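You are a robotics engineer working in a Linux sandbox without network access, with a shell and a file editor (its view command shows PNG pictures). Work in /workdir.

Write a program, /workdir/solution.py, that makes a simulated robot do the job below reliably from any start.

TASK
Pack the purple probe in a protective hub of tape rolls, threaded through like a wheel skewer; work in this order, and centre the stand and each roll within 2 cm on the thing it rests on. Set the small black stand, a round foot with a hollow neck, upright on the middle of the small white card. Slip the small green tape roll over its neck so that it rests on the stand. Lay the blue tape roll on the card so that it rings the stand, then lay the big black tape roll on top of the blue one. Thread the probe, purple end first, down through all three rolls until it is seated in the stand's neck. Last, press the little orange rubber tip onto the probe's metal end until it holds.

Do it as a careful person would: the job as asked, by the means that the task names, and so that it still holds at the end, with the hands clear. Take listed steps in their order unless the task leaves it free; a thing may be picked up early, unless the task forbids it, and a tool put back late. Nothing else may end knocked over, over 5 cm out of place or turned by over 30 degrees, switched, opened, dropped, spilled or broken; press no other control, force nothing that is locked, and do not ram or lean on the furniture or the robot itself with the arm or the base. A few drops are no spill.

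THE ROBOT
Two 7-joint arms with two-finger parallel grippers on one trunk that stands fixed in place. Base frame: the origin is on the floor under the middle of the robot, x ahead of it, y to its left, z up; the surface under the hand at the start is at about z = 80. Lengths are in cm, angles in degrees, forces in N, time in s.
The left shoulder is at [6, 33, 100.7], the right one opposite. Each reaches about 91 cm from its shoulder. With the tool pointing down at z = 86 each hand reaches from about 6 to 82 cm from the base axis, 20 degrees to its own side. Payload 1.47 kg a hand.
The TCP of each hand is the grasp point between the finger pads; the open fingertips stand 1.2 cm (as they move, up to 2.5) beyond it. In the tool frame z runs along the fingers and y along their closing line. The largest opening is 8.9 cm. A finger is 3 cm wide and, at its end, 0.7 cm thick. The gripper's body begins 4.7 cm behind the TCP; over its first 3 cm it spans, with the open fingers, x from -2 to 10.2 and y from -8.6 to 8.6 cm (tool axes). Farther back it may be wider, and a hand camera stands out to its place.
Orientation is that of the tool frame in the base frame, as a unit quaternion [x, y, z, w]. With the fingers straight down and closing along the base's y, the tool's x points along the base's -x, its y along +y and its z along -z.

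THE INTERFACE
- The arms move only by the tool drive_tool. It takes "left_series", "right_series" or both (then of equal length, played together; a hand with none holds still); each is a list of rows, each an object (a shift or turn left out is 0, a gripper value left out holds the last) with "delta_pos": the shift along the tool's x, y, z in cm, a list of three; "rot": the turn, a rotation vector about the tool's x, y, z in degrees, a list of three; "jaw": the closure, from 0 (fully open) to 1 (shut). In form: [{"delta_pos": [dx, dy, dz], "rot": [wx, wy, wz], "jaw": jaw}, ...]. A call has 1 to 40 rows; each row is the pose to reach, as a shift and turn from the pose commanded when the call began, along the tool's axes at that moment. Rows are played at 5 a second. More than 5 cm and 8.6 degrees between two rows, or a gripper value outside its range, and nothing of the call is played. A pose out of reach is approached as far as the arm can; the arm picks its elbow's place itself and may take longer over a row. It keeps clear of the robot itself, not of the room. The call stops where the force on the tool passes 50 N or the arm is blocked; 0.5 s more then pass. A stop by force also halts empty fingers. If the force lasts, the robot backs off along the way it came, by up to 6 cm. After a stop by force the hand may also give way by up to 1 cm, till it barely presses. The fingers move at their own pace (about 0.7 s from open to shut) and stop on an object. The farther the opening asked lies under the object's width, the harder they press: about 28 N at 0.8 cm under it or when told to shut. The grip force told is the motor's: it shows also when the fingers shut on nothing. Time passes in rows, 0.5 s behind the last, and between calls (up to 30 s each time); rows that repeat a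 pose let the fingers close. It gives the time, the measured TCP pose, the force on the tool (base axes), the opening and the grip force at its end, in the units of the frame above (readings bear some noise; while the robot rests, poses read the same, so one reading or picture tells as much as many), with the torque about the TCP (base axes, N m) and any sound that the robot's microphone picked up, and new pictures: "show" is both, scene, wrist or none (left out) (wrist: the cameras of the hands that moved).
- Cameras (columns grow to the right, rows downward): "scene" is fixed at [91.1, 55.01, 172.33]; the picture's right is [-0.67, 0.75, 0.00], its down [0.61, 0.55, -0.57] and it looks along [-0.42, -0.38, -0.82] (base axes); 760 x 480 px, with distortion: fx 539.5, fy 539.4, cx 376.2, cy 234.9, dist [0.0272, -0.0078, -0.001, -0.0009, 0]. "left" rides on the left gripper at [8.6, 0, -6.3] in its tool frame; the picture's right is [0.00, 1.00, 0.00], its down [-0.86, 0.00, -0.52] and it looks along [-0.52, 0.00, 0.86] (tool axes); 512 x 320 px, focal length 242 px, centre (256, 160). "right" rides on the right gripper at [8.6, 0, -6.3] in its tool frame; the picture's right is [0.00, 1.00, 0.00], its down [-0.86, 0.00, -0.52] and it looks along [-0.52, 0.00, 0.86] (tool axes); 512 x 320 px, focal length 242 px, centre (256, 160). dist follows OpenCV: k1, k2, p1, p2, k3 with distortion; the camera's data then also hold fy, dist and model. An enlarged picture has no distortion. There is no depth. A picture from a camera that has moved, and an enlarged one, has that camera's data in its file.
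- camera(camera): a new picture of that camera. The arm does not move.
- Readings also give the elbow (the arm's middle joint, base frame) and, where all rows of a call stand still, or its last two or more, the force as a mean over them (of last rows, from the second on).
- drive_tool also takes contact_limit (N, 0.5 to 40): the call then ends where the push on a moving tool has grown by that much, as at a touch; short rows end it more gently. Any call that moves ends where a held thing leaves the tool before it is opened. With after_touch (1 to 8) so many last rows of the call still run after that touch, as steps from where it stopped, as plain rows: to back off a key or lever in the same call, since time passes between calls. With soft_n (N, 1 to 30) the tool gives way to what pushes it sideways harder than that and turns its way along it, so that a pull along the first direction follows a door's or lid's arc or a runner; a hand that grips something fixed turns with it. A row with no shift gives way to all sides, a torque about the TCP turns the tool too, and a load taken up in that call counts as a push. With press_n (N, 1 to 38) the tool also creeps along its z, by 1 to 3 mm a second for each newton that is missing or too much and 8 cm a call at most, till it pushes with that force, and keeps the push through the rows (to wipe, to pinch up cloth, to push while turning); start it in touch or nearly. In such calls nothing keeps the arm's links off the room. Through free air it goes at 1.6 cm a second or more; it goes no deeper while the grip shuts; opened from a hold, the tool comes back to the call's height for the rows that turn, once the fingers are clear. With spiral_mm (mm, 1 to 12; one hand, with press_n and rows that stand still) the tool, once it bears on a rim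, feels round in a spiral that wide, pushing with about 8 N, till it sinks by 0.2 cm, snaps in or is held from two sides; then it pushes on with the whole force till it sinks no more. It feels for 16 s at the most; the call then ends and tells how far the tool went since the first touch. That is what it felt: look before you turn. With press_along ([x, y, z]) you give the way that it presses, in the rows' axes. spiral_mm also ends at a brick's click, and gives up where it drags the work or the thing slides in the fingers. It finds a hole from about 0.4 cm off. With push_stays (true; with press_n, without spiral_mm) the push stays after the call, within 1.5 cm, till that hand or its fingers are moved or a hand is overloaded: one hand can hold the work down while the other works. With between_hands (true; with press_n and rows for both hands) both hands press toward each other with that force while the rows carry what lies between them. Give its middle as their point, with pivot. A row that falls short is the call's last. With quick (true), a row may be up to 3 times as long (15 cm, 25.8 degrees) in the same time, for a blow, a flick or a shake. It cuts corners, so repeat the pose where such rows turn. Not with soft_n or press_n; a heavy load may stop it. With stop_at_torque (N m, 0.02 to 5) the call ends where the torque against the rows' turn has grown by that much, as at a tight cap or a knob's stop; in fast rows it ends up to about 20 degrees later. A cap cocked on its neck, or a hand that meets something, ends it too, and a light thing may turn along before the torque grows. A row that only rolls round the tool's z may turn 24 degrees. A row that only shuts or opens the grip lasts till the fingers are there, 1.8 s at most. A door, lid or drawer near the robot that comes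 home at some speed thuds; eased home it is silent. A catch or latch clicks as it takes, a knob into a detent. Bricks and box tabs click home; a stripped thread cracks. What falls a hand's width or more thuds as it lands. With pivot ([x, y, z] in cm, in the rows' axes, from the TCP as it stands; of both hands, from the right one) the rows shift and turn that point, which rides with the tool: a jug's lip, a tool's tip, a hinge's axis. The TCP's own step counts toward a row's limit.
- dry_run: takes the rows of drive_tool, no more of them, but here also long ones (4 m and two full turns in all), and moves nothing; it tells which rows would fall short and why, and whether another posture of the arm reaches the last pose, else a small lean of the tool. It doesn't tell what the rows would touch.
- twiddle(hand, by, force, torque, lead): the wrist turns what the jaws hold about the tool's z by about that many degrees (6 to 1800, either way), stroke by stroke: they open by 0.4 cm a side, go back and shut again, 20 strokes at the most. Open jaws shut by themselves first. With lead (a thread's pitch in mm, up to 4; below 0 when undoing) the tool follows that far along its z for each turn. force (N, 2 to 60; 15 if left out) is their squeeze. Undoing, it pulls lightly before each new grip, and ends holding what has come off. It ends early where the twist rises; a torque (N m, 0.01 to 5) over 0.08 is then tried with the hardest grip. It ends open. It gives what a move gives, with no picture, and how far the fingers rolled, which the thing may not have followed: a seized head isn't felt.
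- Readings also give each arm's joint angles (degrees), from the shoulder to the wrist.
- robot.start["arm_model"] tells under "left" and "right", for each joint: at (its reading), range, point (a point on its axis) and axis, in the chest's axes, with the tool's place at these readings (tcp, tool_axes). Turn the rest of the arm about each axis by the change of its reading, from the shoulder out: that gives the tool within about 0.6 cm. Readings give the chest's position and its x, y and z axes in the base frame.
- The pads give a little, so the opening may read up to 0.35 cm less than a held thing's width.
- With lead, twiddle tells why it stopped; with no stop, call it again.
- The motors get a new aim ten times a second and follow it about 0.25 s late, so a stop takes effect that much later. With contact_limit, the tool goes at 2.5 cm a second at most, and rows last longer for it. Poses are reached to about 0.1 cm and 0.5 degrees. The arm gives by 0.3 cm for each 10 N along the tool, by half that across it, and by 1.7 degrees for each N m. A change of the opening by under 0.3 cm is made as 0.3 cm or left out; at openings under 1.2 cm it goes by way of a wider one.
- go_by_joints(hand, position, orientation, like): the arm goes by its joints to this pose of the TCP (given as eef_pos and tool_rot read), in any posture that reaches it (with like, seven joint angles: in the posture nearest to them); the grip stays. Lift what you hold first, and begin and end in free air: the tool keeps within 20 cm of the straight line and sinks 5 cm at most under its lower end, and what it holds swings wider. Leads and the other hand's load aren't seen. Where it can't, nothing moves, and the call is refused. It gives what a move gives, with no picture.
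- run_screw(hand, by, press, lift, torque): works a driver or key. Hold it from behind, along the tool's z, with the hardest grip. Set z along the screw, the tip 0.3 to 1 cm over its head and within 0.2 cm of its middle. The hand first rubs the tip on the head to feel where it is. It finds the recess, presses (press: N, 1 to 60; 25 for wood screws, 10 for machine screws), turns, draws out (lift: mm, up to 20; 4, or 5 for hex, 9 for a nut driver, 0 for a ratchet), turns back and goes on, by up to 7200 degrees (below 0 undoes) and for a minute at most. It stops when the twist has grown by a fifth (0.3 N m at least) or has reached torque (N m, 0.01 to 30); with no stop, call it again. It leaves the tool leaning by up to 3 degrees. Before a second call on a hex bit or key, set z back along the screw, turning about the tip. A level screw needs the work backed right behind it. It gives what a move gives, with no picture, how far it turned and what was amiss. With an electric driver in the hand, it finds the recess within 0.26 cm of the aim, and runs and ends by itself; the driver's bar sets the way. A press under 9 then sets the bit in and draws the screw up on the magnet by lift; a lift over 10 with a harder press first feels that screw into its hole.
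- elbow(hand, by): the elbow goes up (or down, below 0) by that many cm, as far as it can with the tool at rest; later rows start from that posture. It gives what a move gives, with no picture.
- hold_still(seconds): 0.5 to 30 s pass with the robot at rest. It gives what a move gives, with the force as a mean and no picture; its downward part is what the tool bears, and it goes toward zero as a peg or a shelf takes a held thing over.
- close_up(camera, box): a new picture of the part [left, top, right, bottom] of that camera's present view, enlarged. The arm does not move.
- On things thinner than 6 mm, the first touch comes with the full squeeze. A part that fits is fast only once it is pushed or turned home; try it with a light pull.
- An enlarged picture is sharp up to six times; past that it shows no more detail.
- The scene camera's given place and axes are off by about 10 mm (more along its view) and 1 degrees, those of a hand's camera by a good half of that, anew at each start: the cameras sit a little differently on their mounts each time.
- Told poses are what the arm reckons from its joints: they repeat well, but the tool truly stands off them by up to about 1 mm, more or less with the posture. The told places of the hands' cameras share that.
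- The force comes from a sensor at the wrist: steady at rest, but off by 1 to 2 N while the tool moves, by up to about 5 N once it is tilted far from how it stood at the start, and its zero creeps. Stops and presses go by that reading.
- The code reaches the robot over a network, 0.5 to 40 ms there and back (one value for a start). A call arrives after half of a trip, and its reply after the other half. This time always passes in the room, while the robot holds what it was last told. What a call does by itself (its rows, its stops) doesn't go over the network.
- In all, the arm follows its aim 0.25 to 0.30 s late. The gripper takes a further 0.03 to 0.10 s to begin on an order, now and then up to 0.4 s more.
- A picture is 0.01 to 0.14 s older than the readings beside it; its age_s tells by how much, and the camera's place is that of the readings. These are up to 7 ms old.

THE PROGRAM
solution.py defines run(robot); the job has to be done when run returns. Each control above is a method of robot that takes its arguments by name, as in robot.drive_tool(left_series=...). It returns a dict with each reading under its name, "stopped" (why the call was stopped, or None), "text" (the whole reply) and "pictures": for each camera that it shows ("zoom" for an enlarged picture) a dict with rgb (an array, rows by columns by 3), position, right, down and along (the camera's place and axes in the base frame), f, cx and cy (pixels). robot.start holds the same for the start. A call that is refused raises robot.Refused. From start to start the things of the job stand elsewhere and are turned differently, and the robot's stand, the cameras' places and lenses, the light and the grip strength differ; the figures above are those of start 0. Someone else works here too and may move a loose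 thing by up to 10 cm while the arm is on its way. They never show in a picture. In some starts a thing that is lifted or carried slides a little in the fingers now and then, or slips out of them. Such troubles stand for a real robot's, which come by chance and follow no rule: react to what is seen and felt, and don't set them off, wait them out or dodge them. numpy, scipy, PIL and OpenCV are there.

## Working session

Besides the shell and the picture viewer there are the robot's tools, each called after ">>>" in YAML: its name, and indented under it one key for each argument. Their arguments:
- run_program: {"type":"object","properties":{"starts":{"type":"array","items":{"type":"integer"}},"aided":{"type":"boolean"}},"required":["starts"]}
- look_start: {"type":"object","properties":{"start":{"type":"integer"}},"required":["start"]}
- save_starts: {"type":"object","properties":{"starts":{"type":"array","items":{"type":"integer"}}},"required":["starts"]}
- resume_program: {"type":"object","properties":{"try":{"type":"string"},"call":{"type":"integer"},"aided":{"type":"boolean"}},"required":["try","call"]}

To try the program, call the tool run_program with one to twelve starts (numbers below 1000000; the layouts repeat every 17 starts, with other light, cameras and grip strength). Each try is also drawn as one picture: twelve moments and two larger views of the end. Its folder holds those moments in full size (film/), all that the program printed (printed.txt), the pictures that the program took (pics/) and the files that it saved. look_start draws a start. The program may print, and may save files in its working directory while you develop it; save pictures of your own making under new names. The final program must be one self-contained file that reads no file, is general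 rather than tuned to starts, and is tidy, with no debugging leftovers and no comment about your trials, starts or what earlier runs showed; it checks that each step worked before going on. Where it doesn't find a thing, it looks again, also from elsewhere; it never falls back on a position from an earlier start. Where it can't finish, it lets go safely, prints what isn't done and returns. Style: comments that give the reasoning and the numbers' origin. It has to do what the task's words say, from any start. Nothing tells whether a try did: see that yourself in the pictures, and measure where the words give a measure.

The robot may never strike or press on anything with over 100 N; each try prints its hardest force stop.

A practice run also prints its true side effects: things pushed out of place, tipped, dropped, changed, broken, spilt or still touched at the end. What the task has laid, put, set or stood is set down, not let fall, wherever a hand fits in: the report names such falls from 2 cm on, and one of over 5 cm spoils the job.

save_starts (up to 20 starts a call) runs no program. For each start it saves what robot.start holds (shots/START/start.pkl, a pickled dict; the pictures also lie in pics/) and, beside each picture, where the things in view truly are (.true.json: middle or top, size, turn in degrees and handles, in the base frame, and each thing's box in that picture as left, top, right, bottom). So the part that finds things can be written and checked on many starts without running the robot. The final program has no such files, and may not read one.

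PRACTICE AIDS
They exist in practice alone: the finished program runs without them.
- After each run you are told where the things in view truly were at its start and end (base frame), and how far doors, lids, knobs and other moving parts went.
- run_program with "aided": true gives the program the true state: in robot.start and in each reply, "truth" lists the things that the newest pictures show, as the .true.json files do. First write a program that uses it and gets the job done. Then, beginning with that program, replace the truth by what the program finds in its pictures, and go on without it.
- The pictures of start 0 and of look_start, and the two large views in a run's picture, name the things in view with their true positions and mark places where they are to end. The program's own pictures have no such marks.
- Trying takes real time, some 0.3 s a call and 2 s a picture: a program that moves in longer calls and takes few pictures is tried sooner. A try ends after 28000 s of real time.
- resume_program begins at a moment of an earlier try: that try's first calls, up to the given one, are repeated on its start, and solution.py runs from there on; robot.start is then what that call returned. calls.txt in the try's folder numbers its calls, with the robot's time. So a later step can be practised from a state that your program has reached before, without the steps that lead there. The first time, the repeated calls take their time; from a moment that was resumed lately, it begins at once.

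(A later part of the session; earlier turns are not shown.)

```bash
cd /workdir; cat dev/src/a_geometry.py dev/src/b_things.py dev/src/c_vision.py
```

```text
"""Pack the touch probe in a hub of tape rolls.

Every thing is found by fitting its outline to camera pictures. Each step of the job is a loop:
look, take the thing, look at it in the fingers, measure where it goes, set it down by feel, and
look whether it is there. Lengths are in cm, angles in degrees, forces in N.
"""
from contextlib import suppress
from itertools import chain, product

import cv2
import numpy as np
from scipy.optimize import least_squares
from scipy.spatial.transform import Rotation

# ---------------------------------------------------------------------------- geometry

X, _, UP = np.eye(3)
TOOL_DOWN = np.diag([-1.0, 1.0, -1.0])


def rot(vector):
    return cv2.Rodrigues(np.radians(np.asarray(vector, float)))[0]


def rotvec(R):
    return Rotation.from_matrix(R).as_rotvec(degrees=True)


def norm(v):
    return np.linalg.norm(v, axis=-1)


def unit(v):
    return v / np.maximum(norm(v), 1e-9)[..., None]


def wrap(angle):
    return (angle + 180) % 360 - 180


def heading(v):
    return np.degrees(np.arctan2(v[1], v[0]))


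def angle(a, b):
    return np.degrees(np.arctan2(norm(np.cross(a, b)), a @ b))


def swing(a, b):
    """The shortest turn that takes direction a to direction b."""
    return rot(unit(np.cross(a, b)) * angle(a, b))


def attitude(yaw, tilt=0.0):
    """Fingers down, then tilted about their closing line; above 0 the camera comes out on top."""
    return rot([0, 0, yaw]) @ TOOL_DOWN @ rot([0, tilt, 0])


def yaw_and_lean(R):
    """Split a tool orientation into attitude(yaw) and the rotation vector that follows it."""
    plumb = swing(R[:, 2], -UP) @ R
    return heading(plumb[:, 1]) - 90, rotvec(plumb.T @ R)


class Pose:
    """A place and an orientation. A thing's pose has its origin under it and z along its axis."""

    def __init__(self, p=(0, 0, 0), R=np.eye(3)):
        self.p, self.R = np.array(p, float), R

    def __matmul__(self, other):
        return Pose(self.to_world(other.p), self.R @ other.R)

    def __add__(self, shift):
        return Pose(self.p + shift, self.R)

    @property
    def axis(self):
        return self.R[:, 2]

    @property
    def inverse(self):
        return Pose(-self.p @ self.R, self.R.T)

    def along(self, distance):
        return self.p + distance * self.axis

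    def to_world(self, points):
        return points @ self.R.T + self.p

    def to_local(self, points):
        return (points - self.p) @ self.R


def laid_flat(pose, z):
    """The pose set upright on level z."""
    return Pose([*pose.p[:2], z], rot([0, 0, heading(pose.R[:, 0])]))


class Solid:
    """Boxes (two corners) and tubes about z (bottom, top, inner and outer radius) in one frame."""

    def __init__(self, boxes=(), tubes=()):
        self.boxes, self.tubes = [np.array(box, float) for box in boxes], tubes

    def distance(self, points):
        """How far each point lies outside; below 0 inside."""
        r, h = np.hypot(points[..., 0], points[..., 1]), points[..., 2]
        gaps = [np.maximum(low - points, points - high) for low, high in self.boxes]
        gaps += [np.stack([np.maximum(h0 - h, h - h1), np.maximum(r0 - r if r0 else -r1, r - r1)], -1)
                 for h0, h1, r0, r1 in self.tubes]
        return np.min([norm(np.maximum(g, 0)) + np.minimum(g.max(-1), 0) for g in gaps], axis=0)


def turned(profile, count=64):
    """Points on the circles of a turned part, from (height, radius) pairs."""
    a = np.linspace(0, 2 * np.pi, count, endpoint=False)
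    return np.vstack([np.c_[r * np.cos(a), r * np.sin(a), np.full(count, h)] for h, r in profile])


# ---------------------------------------------------------------------------- the things

# What stands out at an outline, from white-balanced red, green and blue. The glossy purple barrel
# darkens toward its edges, so its shade is a ratio.
SHADES = {
    "light": lambda r, g, b: (r + g + b) / 3,
    "dark": lambda r, g, b: -(r + g + b) / 3,
    "white": lambda r, g, b: 2 * np.min([r, g, b], axis=0) - np.max([r, g, b], axis=0),
    "core": lambda r, g, b: r,
    "hole": lambda r, g, b: -r,
    "green": lambda r, g, b: g - (r + b) / 2,
    "blue": lambda r, g, b: b - r,
    "purple": lambda r, g, b: 50 * np.tanh(6 * (np.minimum(r, b) - g) / (r + g + b + 30)),
    "bare": lambda r, g, b: -SHADES["purple"](r, g, b),
    "orange": lambda r, g, b: 0.4 * r - b,
}

# Hues that mark a thing from afar, as ratios, so that they hold in any brightness.
HUES = {
    "purple": lambda r, g, b: np.minimum(r, b) > 1.25 * g + 4,
    "orange": lambda r, g, b: (r > 1.35 * g + 4) & (g > 1.25 * b),
    "green": lambda r, g, b: g > 1.15 * np.maximum(r, b) + 3,
    "blue": lambda r, g, b: (b > 1.5 * r + 4) & (g > r),
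    "cardboard": lambda r, g, b: (r > g) & (r < 1.35 * g) & (g > 1.15 * b + 3),
    "red": lambda r, g, b: (r > 2 * g + 10) & (g < 1.25 * b + 5),
}


BARREL = 9.2  # length of the probe's purple part


class Outline:
    """The convex hull of some points of a thing, as it appears in a picture.

    That shade is higher inside it; with the shade None it may be lighter or darker than what is
    around it. Below the height `root` it merges with the next part and shows no edge. An outline
    that is often faint has a `weight` under 1.
    """

    def __init__(self, points, shade, root=-1.0, weight=1.0):
        self.points, self.shade, self.root, self.weight = points, shade, root, weight


class Grip:
    """A way to take a thing: the pads meet it `height` up its axis and `offset` beside it, where it
    is `width` thick. The fingers come at it opened to `opening`, at one of the `tilts` from its axis.
    A `makeshift` grip only serves to move the thing out of a tight place."""

    def __init__(self, height, width, opening, offset=0.0, tilts=(0,), makeshift=False):
        self.height, self.width, self.opening = height, width, opening
        self.offset, self.tilts, self.makeshift = offset, tilts, makeshift


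class Thing:
    """A thing's shape, and where it is.

    It is picked out from afar by its `hue` or by its `rings`, circles on its top, each of which is
    (radius, shade, weight).
    """

    def __init__(self, name, solid, outlines, rings=(), hue=None, grips=()):
        self.name, self.solid, self.outlines = name, solid, outlines
        self.rings, self.hue, self.grips = rings, hue, grips
        self.points = np.vstack([outline.points for outline in outlines])
        self.height = self.points[:, 2].max()
        self.radius = norm(self.points[:, :2]).max()
        self.skin = turned([(h, r) for h0, h1, _, r in solid.tubes
                            for h in np.linspace(h0, h1, int(h1 - h0) + 2)], 20) if solid.tubes else None
        self.pose = None  # None while its place is not known
        self.last_place = None

    def middle(self, pose=None):
        return (pose or self.pose).along(self.height / 2)

    def top(self):
        return self.pose.along(self.height)

    def about(self, middle, axis):
        return Pose(middle - self.height / 2 * axis, swing(UP, axis))

    def lose(self, pose=None):
        """Give up its pose, but keep where to begin the search."""
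        if pose or self.pose:
            self.last_place, self.pose = self.middle(pose), None


def tape_roll(name, height, bore, radius, shade, *grips):
    core = bore + 0.31
    outlines = [Outline(turned([(height, bore)]), "hole"), Outline(turned([(height, core)]), "core"),
                Outline(turned([(0, radius), (height, radius)]), shade)]
    # Only the want of blue outside its core tells the black roll from the blue one.
    tape = [(radius, shade, 1), (core, shade, -1)] if shade else [(core, "blue", 1)]
    return Thing(name, Solid(tubes=[(0, height, bore, radius)]), outlines,
                 [(bore, "hole", 1), (core, "core", 1)] + tape, shade or "cardboard", grips)


def make_things():
    """The sizes were measured on the parts; the card is a 5 x 3 inch index card."""
    corners = np.array([[x, y, 0.1] for x in (-6.36, 6.36) for y in (-3.82, 3.82)])
    card = Thing("card", Solid(boxes=[[(-6.35, -3.81, 0), (6.35, 3.81, 0.1)]]), [Outline(corners, "light")])
    # The stand may be near the turntable or at arm's length, so the hand may lean in to it.
    stand = Thing("stand", Solid(tubes=[(0, 1.0, 0, 3.4), (1.0, 5.5, 1.0, 1.35)]),
                  [Outline(turned([(5.5, 0.99)]), "dark"),
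                   Outline(turned([(1.4, 1.34), (5.42, 1.34), (5.5, 1.26)]), None, root=1.5, weight=0.7),
                   Outline(turned([(0, 3.39), (1.03, 3.39)]), None, weight=0.5)],
                  [(1.0, "dark", 1)],
                  grips=[Grip(4.0, 2.7, 5.5, tilts=(0, -15, -25, -35)), Grip(4.0, 2.7, 5.5, tilts=(65,))])
    # A roll that has fallen may lean on the hub or stand on its rim, and is then taken aslant.
    aslant = dict(tilts=(20, -20, 45, -45), makeshift=True)
    # The second grip takes the green roll by what stands out over the blue one.
    green = tape_roll("green roll", 1.9, 1.72, 3.1, "green", Grip(1.65, 6.2, 8.9),
                      Grip(2.6, 6.2, 7.6, makeshift=True), Grip(1.9, 6.2, 8.9, **aslant))
    # The big rolls are wider than the hand opens and are taken by the wall. The blue one is held
    # by its upper 0.7 cm only, since the inner finger can go no lower than the green roll's top.
    blue = tape_roll("blue roll", 2.5, 3.79, 5.6, "blue",
                     Grip(2.95, 2.05, 4.0, offset=4.55), Grip(2.6, 2.05, 4.0, offset=4.55, **aslant))
    black = tape_roll("black roll", 4.8, 3.78, 5.75, None,
                      Grip(3.45, 2.2, 4.2, offset=4.6), Grip(4.4, 2.2, 4.2, offset=4.6, **aslant))
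    # The probe is held high on its barrel, which keeps the fingers over the rolls once it is seated,
    # and nearly crosswise: at a tilt of 49 the camera would see it end on.
    probe = Thing("probe", Solid(tubes=[(0, BARREL, 0, 0.8), (BARREL, 11.8, 0, 0.5), (11.8, 12.8, 0, 0.4)]),
                  [Outline(turned([(0, 0.72), (0.08, 0.795), (BARREL - 0.15, 0.795), (BARREL, 0.65)]), "purple"),
                   Outline(turned([(BARREL, 0.5)]), "bare", weight=0.5),
                   Outline(turned([(BARREL, 0.5), (11.75, 0.5), (12.68, 0.4), (12.8, 0.28)]), None,
                           root=BARREL + 0.1, weight=0.4)],
                  hue="purple",
                  grips=[Grip(8.1, 1.6, 4.0, tilts=(72, 65))]
                  + [Grip(height, width, width + 2.2, tilts=(90, 57, 123, -57, -123), makeshift=True)
                     for height, width in ((7.5, 1.6), (11.0, 1.0), (2.5, 1.6))])
    dome = [(1.38 + 0.78 * np.sin(a), 0.1 + 0.7 * np.cos(a)) for a in np.linspace(0, np.pi / 2, 10)]
    tip = Thing("rubber tip", Solid(tubes=[(0, 1.6, 0, 0.8), (1.6, 2.15, 0, 0.3)]),
                [Outline(turned([(0, 0.78), (0.09, 0.8)] + dome), "orange")], hue="orange",
                grips=[Grip(1.45, 1.55, 3.5, tilts=(0, -15, -25)), Grip(0.8, 1.55, 3.5, tilts=(65, 57)),
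                       Grip(0.8, 1.55, 3.5, tilts=(90, -90, 115, -115, -65), makeshift=True)])
    return card, stand, green, blue, black, probe, tip


# What is built onto the bench, measured from the point of the bench top under the red stop knob:
# the knob, its control box, the turntable with its frame and test piece, the meter, the weights,
# the sample bars, and whatever stands farther back.
KNOB_HEIGHT = 8.6
FIXTURES = [
    (Solid(tubes=[(0, 9.6, 0, 2.2)],
           boxes=[[(-7.8, -3.4, 0), (9.2, 21.6, 6.0)], [(-3, 3, 0), (9.2, 21.6, 7.2)],
                  [(3.7, -35, 0), (20, -15, 1.5)], [(7.5, -31, 0), (18, -19, 17)],
                  [(-8.3, -69.5, 0), (7, -48.9, 6.0)], [(-5.5, -68, 0), (7, -50, 7.2)],
                  [(-8, -98, 0), (-2.5, -74.5, 7.5)], [(-7, 27.5, 0), (18, 62, 4.5)],
                  [(18, -120, 0), (60, 80, 40)]]), Pose()),
    (Solid(tubes=[(9.8, 12, 0, 11.2)]), Pose([11.1, -24.9, 0])),
]
BENCH_FRONT = 41  # how far the bench's front edge is before the knob
FREE_SPOTS = np.array([(x, y, 0.0) for x in range(-31, -10, 3) for y in range(-78, 22, 3)])  # on its open part


# ---------------------------------------------------------------------------- seeing


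def white_balance(rgb):
    """Gains that make the picture's commonest hue, the grey of bench and floor, neutral."""
    pixels = rgb.reshape(-1, 3).astype(np.float32)
    pixels = pixels[(pixels.min(1) > 25) & (pixels.max(1) < 200)]
    return 1 / np.median(pixels / pixels.mean(1, keepdims=True), axis=0)


class Camera:
    """A pinhole camera, whose frame has the picture's right, down and along as axes.

    `blockers` are the solids that may hide things from it, each with its pose.
    """

    def __init__(self, pose, picture, blockers=()):
        self.pose, self.blockers = pose, blockers
        self.focal = picture["f"]
        self.centre = np.array([picture["cx"], picture["cy"]]) - 0.5
        self.size = np.array(picture["rgb"].shape[1::-1])

    def project(self, points):
        local = self.pose.to_local(points)
        return self.centre + self.focal * local[..., :2] / np.maximum(local[..., 2:], 0.5)

    def scale(self, points):
        """Pixels per cm at these points."""
        return self.focal / np.maximum(self.pose.to_local(points)[..., 2], 0.5)

    def rays(self, pixels):
        flat = (pixels - self.centre) / self.focal
        return np.concatenate([flat, np.ones_like(flat[..., :1])], -1) @ self.pose.R.T

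    def on_level(self, pixels, z):
        rays = self.rays(pixels)
        return self.pose.p + rays * (z - self.pose.p[2]) / np.minimum(rays[..., 2:], -1e-3)

    def shows(self, points, thing, pose, alone=False):
        """Which of these points of a thing at that pose lie in the picture with nothing in front;
        `alone` leaves all other things out."""
        pixels = self.project(points)
        steps = np.geomspace(0.1, 0.8 * norm(self.pose.p - points[0]), 60)[:, None]
        sight = points[:, None] + unit(self.pose.p - points)[:, None] * steps
        shown = np.all((pixels > 3) & (pixels < self.size - 4), axis=-1)
        shown &= thing.solid.distance(pose.to_local(sight)).min(1) > -0.06
        for solid, place in self.blockers:
            if solid is not thing.solid and not alone:
                shown &= solid.distance(place.to_local(sight)).min(1) > 0.03
        return shown


def told_pose(picture):
    axes = np.column_stack([picture[name] for name in ("right", "down", "along")])
    return Pose(picture["position"], Rotation.from_matrix(axes).as_matrix())


class View(Camera):
    """A picture with its camera; `mount` is where the camera truly is, seen from its told pose."""

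    def __init__(self, picture, gains, mount=Pose(), blockers=()):
        self.told = told_pose(picture)
        super().__init__(self.told @ mount, picture, blockers)
        self.rgb = picture["rgb"].astype(np.float32) * gains
        self.shades = {}

    def shade(self, name):
        """That shade over the whole picture, and the grain of its slope."""
        if name not in self.shades:
            image = cv2.GaussianBlur(SHADES[name](*cv2.split(self.rgb)), (0, 0), 0.8)
            self.shades[name] = image, 0.15 + 1.5 * np.median(np.abs(np.diff(image)))
        return self.shades[name]


def sample(image, pixels):
    return cv2.remap(image, pixels.astype(np.float32), None, cv2.INTER_LINEAR,
                     borderMode=cv2.BORDER_REPLICATE)


def trace(view, points, count=72):
    """Places spread evenly round the hull of the points as seen, and its outward normals."""
    hull = points[cv2.convexHull(view.project(points).astype(np.float32), returnPoints=False)[:, 0]]
    hull = np.vstack([hull, hull[:1]])
    steps = np.diff(view.project(hull), axis=0)
    run = np.r_[0, np.cumsum(norm(steps))]
    at = (np.arange(count) + 0.5) * run[-1] / count
    side = np.clip(np.searchsorted(run, at) - 1, 0, max(len(steps) - 1, 0))
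    places = np.column_stack([np.interp(at, run, coordinate) for coordinate in hull.T])
    return places, unit(steps[side])[:, ::-1] * [1, -1]


def find_edges(thing, pose, view, reach):
    """Look up to `reach` to both sides of the thing's outlines for the steepest edge.

    Gives, for each place that is in view: the place, the normal of the plane through the camera
    and the edge, the pixels per cm there, how far the edge stands out of the grain (0 to 1), and
    the outline's weight.
    """
    found = []
    for outline in thing.outlines:
        places, normals = trace(view, pose.to_world(outline.points))
        shown = view.shows(places, thing, pose) & (pose.to_local(places)[:, 2] > outline.root)
        if not shown.any():
            continue
        places, normals = places[shown], normals[shown]
        image, grain = view.shade(outline.shade or "light")
        pixels, scale, tangents = view.project(places), view.scale(places), normals[:, ::-1] * [1, -1]
        step = np.maximum(reach * scale / 14, 0.25)
        offsets = np.arange(-15, 16) * step[:, None]
        lines = pixels[:, None] + offsets[..., None] * normals[:, None]
        profile = np.mean([sample(image, lines + k * tangents[:, None]) for k in (-1.5, 0, 1.5)], axis=0)
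        fall = (profile[:, :-2] - profile[:, 2:]) / np.minimum(2 * step, 2)[:, None]
        fall = np.maximum(fall, 0) if outline.shade else np.abs(fall)
        peak = np.argmax(fall * np.hanning(41)[6:-6], axis=1)[:, None]
        near = np.abs(np.arange(29) - peak) * step[:, None] <= np.maximum(step, 1.5)[:, None]
        height = np.take_along_axis(fall, peak, 1)
        crest = np.maximum(fall - 0.5 * height, 0) * near + 1e-9
        edge = pixels + normals * ((crest * offsets[:, 1:-1]).sum(1) / crest.sum(1))[:, None]
        planes = unit(np.cross(view.rays(edge), view.rays(edge + tangents)))
        clear = np.clip(height[:, 0] / grain / 2 - 0.75, 0, 1)
        found.append((places, planes, scale, clear, np.full(len(places), outline.weight)))
    return [np.concatenate(part) for part in zip(*found)] or [np.zeros((0, 3))] * 2 + [np.zeros(0)] * 3


def fit(thing, seed, views, slack, reach=0.6, axes=np.eye(3)):
    """Move the thing from the seed pose till its outlines lie on the edges in the views.

    `slack` tells how far the seed may be off: three shifts and three turns about `axes`. Gives the
    pose, and the share of the outline in view that has an edge on it.
    """
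    basis = np.kron(np.eye(2), axes) * np.r_[slack[:3], np.radians(slack[3:])]
    pivot, change, pose = thing.middle(seed), np.zeros(6), seed
    for width in np.geomspace(reach, 0.1, 6):
        edges = [find_edges(thing, pose, view, width) for view in views]
        places, planes, scale, clear, weight = (np.concatenate(part) for part in zip(*edges))
        if len(places) < 15 * len(views):
            return seed, 0.0
        eyes = np.concatenate([np.tile(view.pose.p, (len(e[0]), 1)) for view, e in zip(views, edges)])
        misses = np.sum(planes * (places - eyes), axis=1)
        slopes = np.c_[planes, np.cross(places - thing.middle(pose), planes)] @ basis
        misses -= slopes @ change
        tolerance = np.maximum(0.3 * width, 0.8 / scale)
        # Neighbouring places err together, so each counts as if it were 0.4 mm and a pixel off.
        trust = weight * clear / (0.04 ** 2 + 1 / scale ** 2)
        for _ in range(4):
            weights = trust / (1 + ((misses + slopes @ change) / tolerance) ** 2) ** 2
            change = -np.linalg.solve(slopes.T * weights @ slopes + np.eye(6), slopes.T * weights @ misses)
        motion = basis @ change
        turn = rot(np.degrees(motion[3:]))
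        pose = Pose(pivot + motion[:3] + turn @ (seed.p - pivot), turn @ seed.R)
    on_edge = np.abs(misses + slopes @ change) < np.maximum(0.06, 1 / scale)
    if norm(change) > 4:
        return seed, 0.0
    return pose, float(np.average(clear * on_edge, weights=weight))


def agreement(thing, pose, views):
    """The mean share over views from several places; the arm's errors shift each by some 0.1 cm."""
    return np.mean([fit(thing, pose, [view], [0.1, 0.1, 0.1, 0.3, 0.3, 0.3], 0.3)[1] for view in views])
```

```bash
cd /workdir; cat dev/src/d_spot.py dev/src/e_arm.py
```

```text
def level_grid(low, high, z, cell):
    xs, ys = np.meshgrid(np.arange(low[0], high[0], cell), np.arange(low[1], high[1], cell))
    return np.dstack([xs, ys, np.full_like(xs, z)])


def from_above(view, shade, grid):
    """A shade redrawn on a level grid, with grain 0 and no slope where the picture doesn't reach."""
    pixels = view.project(grid)
    inside = np.all((pixels > 0) & (pixels < view.size - 1), axis=-1)
    if not inside.any():
        return np.zeros(inside.shape, np.float32), inside
    spacing = norm(grid[0, 1] - grid[0, 0]) * np.median(view.scale(grid[inside]))
    return sample(cv2.GaussianBlur(view.shade(shade)[0], (0, 0), 0.35 * spacing), pixels), inside


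def downhill(image, floor):
    """Where the image falls off to, as x and y of a vector that is near 1 long if it is steep."""
    slopes = -np.array(np.gradient(image))[::-1]
    return slopes / (np.hypot(*slopes) + floor)


def ring_seeds(thing, view, low, high, z):
    """Upright poses on level z where the picture slopes the way of the thing's rings, best first."""
    cell, score = 0.2, 0
    grid = level_grid(low - thing.radius, high + thing.radius, z + thing.height, cell)
    for radius, shade, weight in thing.rings:
        image, inside = from_above(view, shade, grid)
        down_x, down_y = downhill(image, 1.5) * inside
        reach = int(radius / cell) + 2
        dy, dx = np.mgrid[-reach:reach + 1, -reach:reach + 1]
        band = np.maximum(1 - np.abs(np.hypot(dx, dy) - radius / cell), 0)
        band /= band.sum() * np.maximum(np.hypot(dx, dy), 1)
        score += weight * (cv2.filter2D(down_x, -1, band * dx) + cv2.filter2D(down_y, -1, band * dy))
    peaks = (score == cv2.dilate(score, np.ones((11, 11)))) & (score > 0.25)
    seeds = [Pose(top - thing.height * UP) for top in grid[peaks][np.argsort(-score[peaks])[:60]]]
    return [seed for seed in seeds if view.shows(seed.to_world(thing.outlines[0].points), thing, seed).mean() > 0.4]


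def outline_seeds(thing, view, place):
    """Poses of any tilt within 10 cm of the place that suit the picture's slopes, best first.

    Each attitude is drawn once and slid over the picture, which amounts to a turn about the camera.
    """
    span, found = int(10 * view.scale(place)), []
    slopes = {shade: np.pad(downhill(cv2.GaussianBlur(view.shade(shade or "light")[0], (0, 0), 1.5), 0.5),
                            ((0, 0), (span, span), (span, span)))
              for shade in (outline.shade for outline in thing.outlines)}
    for axis, rise in product(fan((0, 1), (20, 6), (40, 12), (60, 16), (80, 18), (112, 18)), (-1, 1.5, 4)):
        pose, falls = thing.about(place + rise * UP, axis), []
        for outline in thing.outlines:
            places, normals = trace(view, pose.to_world(outline.points), 24)
            shown = view.shows(places, thing, pose, alone=True) & (pose.to_local(places)[:, 2] > outline.root)
            for (u, v), normal in zip(view.project(places[shown]).round().astype(int), normals[shown]):
                down_x, down_y = slopes[outline.shade][:, v:v + 2 * span:2, u:u + 2 * span:2]
                fall = float(normal[0]) * down_x + float(normal[1]) * down_y
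                falls.append(fall if outline.shade else np.abs(fall) - 0.3)
        if falls:
            score = np.sum(falls, axis=0) / np.sqrt(len(falls))
            slide = 2 * np.array(np.unravel_index(score.argmax(), score.shape))[::-1] - span
            pixel = view.project(thing.middle(pose))
            turn = swing(view.rays(pixel), view.rays(pixel + slide))
            found.append((score.max(), Pose(view.pose.p, turn) @ (pose + -view.pose.p)))
    return [pose for _, pose in sorted(found, key=lambda item: -item[0])]


def patches(view, hue, z, least, most):
    """Patches of that hue with an area between the bounds, as points on level z, largest first."""
    mask = HUES[hue](*cv2.split(cv2.GaussianBlur(view.rgb, (0, 0), 0.8))).astype(np.uint8)
    count, labels = cv2.connectedComponents(cv2.morphologyEx(mask, cv2.MORPH_CLOSE, np.ones((3, 3))))
    found = []
    for label in np.flatnonzero(np.bincount(labels.ravel(), minlength=count)[1:] > 12) + 1:
        points = view.on_level(np.argwhere(labels == label)[:, ::-1], z)
        area = np.sum(view.scale(points) ** -2.0)
        if least < area < most:
            found.append((area, points))
    return [points for _, points in sorted(found, key=lambda item: -item[0])]


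def coloured(thing, view, z):
    """Patches of the thing's hue, from a tenth of its size as seen from the side to five times that."""
    side = 2 * thing.radius * thing.height
    return patches(view, thing.hue, z + thing.radius, 0.1 * side, 5 * side)


def probe_seeds(probe, view, z):
    """The probe lying along each purple patch, either way round, with its barrel on the patch."""
    seeds = []
    for points in coloured(probe, view, z):
        middle = points.mean(0)
        line = np.linalg.svd(points - middle, full_matrices=False)[2][0]
        for axis in (line, -line):
            ends = np.percentile((points - middle) @ axis, [0.5, 99.5])
            seeds.append(probe.about(middle + (ends.mean() + (probe.height - BARREL) / 2) * axis, axis))
    return seeds


def fan(*cones):
    """Directions spread round cones about the upright, each given as (tilt, count)."""
    return [rot([0, 0, 360 * k / count]) @ rot([0, tilt, 0]) @ UP for tilt, count in cones for k in range(count)]


def meeting_point(views, bundles, guess):
    """Where the views' bundles of rays meet; the guess decides what they leave open."""
    across = [np.eye(3) - np.outer(ray, ray) for ray in (unit(rays.mean(0)) for rays in bundles)]
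    return np.linalg.solve(sum(across) + 0.002 * np.eye(3),
                           sum(a @ view.pose.p for a, view in zip(across, views)) + 0.002 * guess)


def common_line(bundles):
    """The direction of a rod: each bundle of rays spans a plane that holds it."""
    planes = [np.linalg.svd(rays, full_matrices=False)[2][2] for rays in bundles]
    return np.linalg.svd(np.array(planes))[2][2]


def card_seeds(view, low, high, z):
    """White rectangles of the card's size. The higher cuts part it from the floor behind it."""
    cell = 0.2
    grid = level_grid(low - 8, high + 8, z, cell)
    image, inside = from_above(view, "white", grid)
    seeds = []
    for cut in np.linspace(*np.percentile(image[inside], [20, 99.8]), 7)[2:-1] if inside.any() else []:
        white = (inside & (image > cut)).astype(np.uint8)
        for contour in cv2.findContours(white, cv2.RETR_EXTERNAL, cv2.CHAIN_APPROX_NONE)[0]:
            middle, (length, width), turn = cv2.minAreaRect(contour)
            if length < width:
                length, width, turn = width, length, turn + 90
            if abs(length * cell - 12.7) < 1.2 and abs(width * cell - 7.6) < 1.2:
                seeds.append(Pose(grid[0, 0] + cell * np.r_[middle, 0], rot([0, 0, turn])))
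    return seeds


# ---------------------------------------------------------------------------- the arms

OPEN = 8.9  # the largest opening


class Setback(Exception):
    """An attempt came to nothing; a fresh look may put it right."""


class NoRoom(Setback):
    """No hand gets at a place."""


def finger_reach(width):
    """How far the fingertips stand beyond the TCP; the linkage draws them back as it opens."""
    return np.interp(width, [1.8, 2.7, 4.4, 6.2, 7.6, OPEN], [2.5, 2.47, 2.37, 2.05, 1.7, 1.22])


def finger_boxes(width):
    """Pad, rib, link and knuckle of both fingers, in the tool frame."""
    y, z = width / 2, finger_reach(width)
    parts = [(y + 0.7, z - 0.8, z), (y + 1.3, z - 4.3, z - 0.8), (y + 3, z - 6.3, z - 3.8),
             (min(y + 5.3, 8.8), -10, z - 6.3)]
    return [[(-1.5, min(side * y, side * back), z0), (1.5, max(side * y, side * back), z1)]
            for back, z0, z1 in parts for side in (1, -1)]


# Palm, motor housing, cable box and camera, in the tool frame.
BODY_BOXES = [[(-2.4, -5.3, -8), (2.4, 5.3, -4.7)], [(-4, -5.3, -24), (4, 5.3, -8)],
              [(-5.8, -1.5, -12.8), (-3.3, 1.5, -8.2)], [(2, -2.5, -10), (11.2, 2.5, -5)]]


def hand_skin(width):
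    """Points about 1.5 cm apart on the surface of the hand."""
    skin = []
    for low, high in np.array(finger_boxes(width) + BODY_BOXES):
        lines = [np.linspace(a, b, int((b - a) // 1.8) + 2) for a, b in zip(low, high)]
        grid = np.stack(np.meshgrid(*lines), -1).reshape(-1, 3)
        skin.append(grid[np.any((grid == low) | (grid == high), axis=1)])
    return np.vstack(skin)


def between(start, goal, step, long_way=False):
    """Poses along a straight line, at most `step` and 7 degrees apart (a row allows 5 and 8.6)."""
    (yaw, lean), (goal_yaw, goal_lean) = yaw_and_lean(start.R), yaw_and_lean(goal.R)
    turn = wrap(goal_yaw - yaw)
    turn -= 360 * np.sign(turn) * long_way
    count = int(max(norm(goal.p - start.p) / step, np.hypot(turn, norm(goal_lean - lean)) / 7)) + 1
    return [Pose(start.p + t * (goal.p - start.p), attitude(yaw + t * turn) @ rot(lean + t * (goal_lean - lean)))
            for t in np.arange(1, count + 1) / count]


class Arm:
    """One arm with its gripper and its camera."""

    def __init__(self, job, name):
        self.job, self.name, self.side = job, name, 1 if name == "left" else -1
        start = job.robot.start
        model, chest = start["arm_model"][name], np.array(start["chest position"])
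        self.model_angles, self.limits = np.array(model["at"]), np.array(model["range"])
        self.model_points, self.model_axes = np.array(model["point"]) + chest, unit(np.array(model["axis"]))
        self.model_tool = Pose(model["tcp"] + chest, Rotation.from_matrix(np.transpose(model["tool_axes"])).as_matrix())
        self.lens = start["pictures"][name]
        self.gains = white_balance(self.lens["rgb"])
        self.camera_seat = self.pose.inverse @ told_pose(self.lens)
        self.mount = Pose()
        self.load = None  # the thing in the fingers
        self.grip = None  # how it was taken
        self.in_hand = None  # its pose in the tool frame

    def reading(self, name):
        return np.array(self.job.reply[f"{self.name}_{name}"], float)

    @property
    def pose(self):
        return Pose(self.reading("eef_pos"), Rotation.from_quat(self.reading("tool_rot")).as_matrix())

    @property
    def carried(self):
        return self.pose @ self.in_hand

    @property
    def width(self):
        return float(self.reading("width"))

    # -- kinematics

    def forward(self, joints):
        """The tool's pose at these joint angles, and its motion per radian of each joint."""
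        carried, points, axes = Pose(), [], []
        for point, axis, change in zip(self.model_points, self.model_axes, joints - self.model_angles):
            points.append(carried.to_world(point))
            axes.append(carried.R @ axis)
            turn = rot(axis * change)
            carried = carried @ Pose(point - turn @ point, turn)
        tool = carried @ self.model_tool
        return tool, np.c_[np.cross(axes, tool.p - np.array(points)), 20 * np.array(axes)].T

    def solve(self, pose, joints, free=range(7)):
        """The joint angles that reach the pose by the least change from these, or None.

        With all joints free this is how the arm itself follows rows.
        """
        joints, free = np.array(joints, float), list(free)
        for _ in range(25):
            tool, slopes = self.forward(joints)
            miss = np.r_[pose.p - tool.p, 20 * cv2.Rodrigues(pose.R @ tool.R.T)[0].ravel()]
            if norm(miss) < 0.15:
                return joints
            slopes = slopes[:, free]
            change = np.degrees(np.linalg.solve(slopes.T @ slopes + np.eye(len(free)), slopes.T @ miss))
            joints[free] += change * min(1, 25 / np.abs(change).max())
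        return None

    def posture(self, pose):
        """The joint angles that reach the pose with the elbow up (third joint at 0), or None."""
        bearing = heading(pose.along(-25) - self.model_points[0])
        roll = self.side * (yaw_and_lean(pose.R)[0] - bearing) - 180
        joints = self.solve(pose, [-self.side * bearing, 0, 0, 100, 0, 80, roll], free=[0, 1, 3, 4, 5, 6])
        return None if joints is None else wrap(joints)

    def strain(self, joints):
        """0 for an easy posture. It grows as the arm swings across the trunk, as the elbow straightens
        or folds tight, as the wrist straightens, and toward the ends of the joints' ranges."""
        if joints is None or np.any(np.abs(joints - self.limits.mean(1)) > np.diff(self.limits)[:, 0] / 2 - 3):
            return np.inf
        excess = [(joints[0] - 65) / 12, (55 - joints[3]) / 15, (joints[3] - 145) / 20, (abs(joints[4]) - 100) / 40,
                  (35 - joints[5]) / 25, (joints[5] - 150) / 15, (abs(joints[6]) - 125) / 25]
        return float(np.sum(np.maximum(excess, 0) ** 2))

    def follow(self, path, joints=None):
        """The joint angles in which these rows would end, or None if the arm can't keep to them."""
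        joints = self.reading("joint angles") if joints is None else joints
        for pose in path:
            joints = self.solve(pose, joints)
            if self.strain(joints) == np.inf:
                return None
        return joints

    # -- moving

    def drive(self, path, **options):
        """Play these poses as rows. Tells whether that went through without a stop."""
        for first in range(0, len(path), 40):
            base = self.pose.inverse
            rows = [{"delta_pos": (base @ pose).p.tolist(), "rot": rotvec((base @ pose).R).tolist()}
                    for pose in path[first:first + 40]]
            self.job.reply = self.job.robot.drive_tool(**{f"{self.name}_series": rows}, **options)
            self.check_load()
            if self.job.reply["stopped"]:
                return False
        return True

    def line(self, goal, step=1.5, **options):
        return self.drive(between(self.pose, goal, step), **options)

    def feel(self, goal, force):
        """Creep toward the goal till something pushes back that hard. Tells whether it did."""
        return not self.line(goal, step=0.25, contact_limit=force)

    def line_up(self, goal):
        """A move lands only to 0.1 cm but is read to 0.01, so mend one that lands wide."""
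        self.line(goal)
        for _ in range(3):
            miss = goal.p - self.pose.p
            if norm(miss[:2]) > 0.06:
                self.line(self.pose + 0.6 * miss)

    def swing_to(self, goal):
        """Go by the joints: into the posture with the elbow up, or else into any."""
        joints = self.posture(goal)
        for like in ([] if joints is None else [{"like": joints.tolist()}]) + [{}]:
            with suppress(self.job.robot.Refused):
                self.job.reply = self.job.robot.go_by_joints(
                    hand=self.name, position=goal.p.tolist(),
                    orientation=Rotation.from_matrix(goal.R).as_quat().tolist(), **like)
                return self.check_load()
        raise Setback(f"the {self.name} arm finds no way")

    def jaw(self, width):
        rows = [{"jaw": float(np.clip(1 - width / OPEN, 0, 1))}] * 2
        self.job.reply = self.job.robot.drive_tool(**{f"{self.name}_series": rows})

    def check_load(self):
        """Fingers that are told to shut close up as soon as their load is gone."""
        if self.load and self.width < 0.6 * self.grip.width:
            thing, self.load = self.load, None
            thing.lose(self.carried)
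            self.jaw(self.grip.opening)
            raise Setback(f"the {thing.name} slipped out of the fingers")

    # -- seeing

    def own_blockers(self, tool):
        fingers = [(Solid(boxes=finger_boxes(self.width)), tool)]
        return fingers + ([(self.load.solid, tool @ self.in_hand)] if self.load else [])

    def camera(self, tool):
        """The hand's camera as it would be with the tool at that pose."""
        return Camera(tool @ self.camera_seat @ self.mount, self.lens, self.own_blockers(tool) + self.job.solids())

    def aimed_at(self, point, R, distance, off_axis=25.0):
        """The tool pose that puts the point that far from the camera, and that many degrees from
        the fingers' direction. The picture's middle is at 31, and the fingers begin at 39."""
        return Pose(point - R @ (self.camera_seat.p + distance * rot([0, -off_axis, 0]) @ UP), R)

    def snap(self, points=None):
        """A picture, enlarged around these points if any are given."""
        camera, robot = self.camera(self.pose), self.job.robot
        zoom = 1
        if points is not None:
            pixels = np.clip(camera.project(points), 0, camera.size)
            low, high = pixels.min(0), pixels.max(0)
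            margin = 0.7 * camera.scale(points.mean(0))
            zoom = min(6, (camera.size / (high - low + 2 * margin)).min())
        if zoom < 1.2:
            picture = robot.camera(camera=self.name)["pictures"][self.name]
        else:
            size = camera.size / zoom
            corner = np.clip((low + high - size) / 2, 0, camera.size - size)
            box = np.r_[corner, corner + size].round().astype(int).tolist()
            picture = robot.close_up(camera=self.name, box=box)["pictures"]["zoom"]
        return View(picture, self.gains, self.mount, camera.blockers)
```

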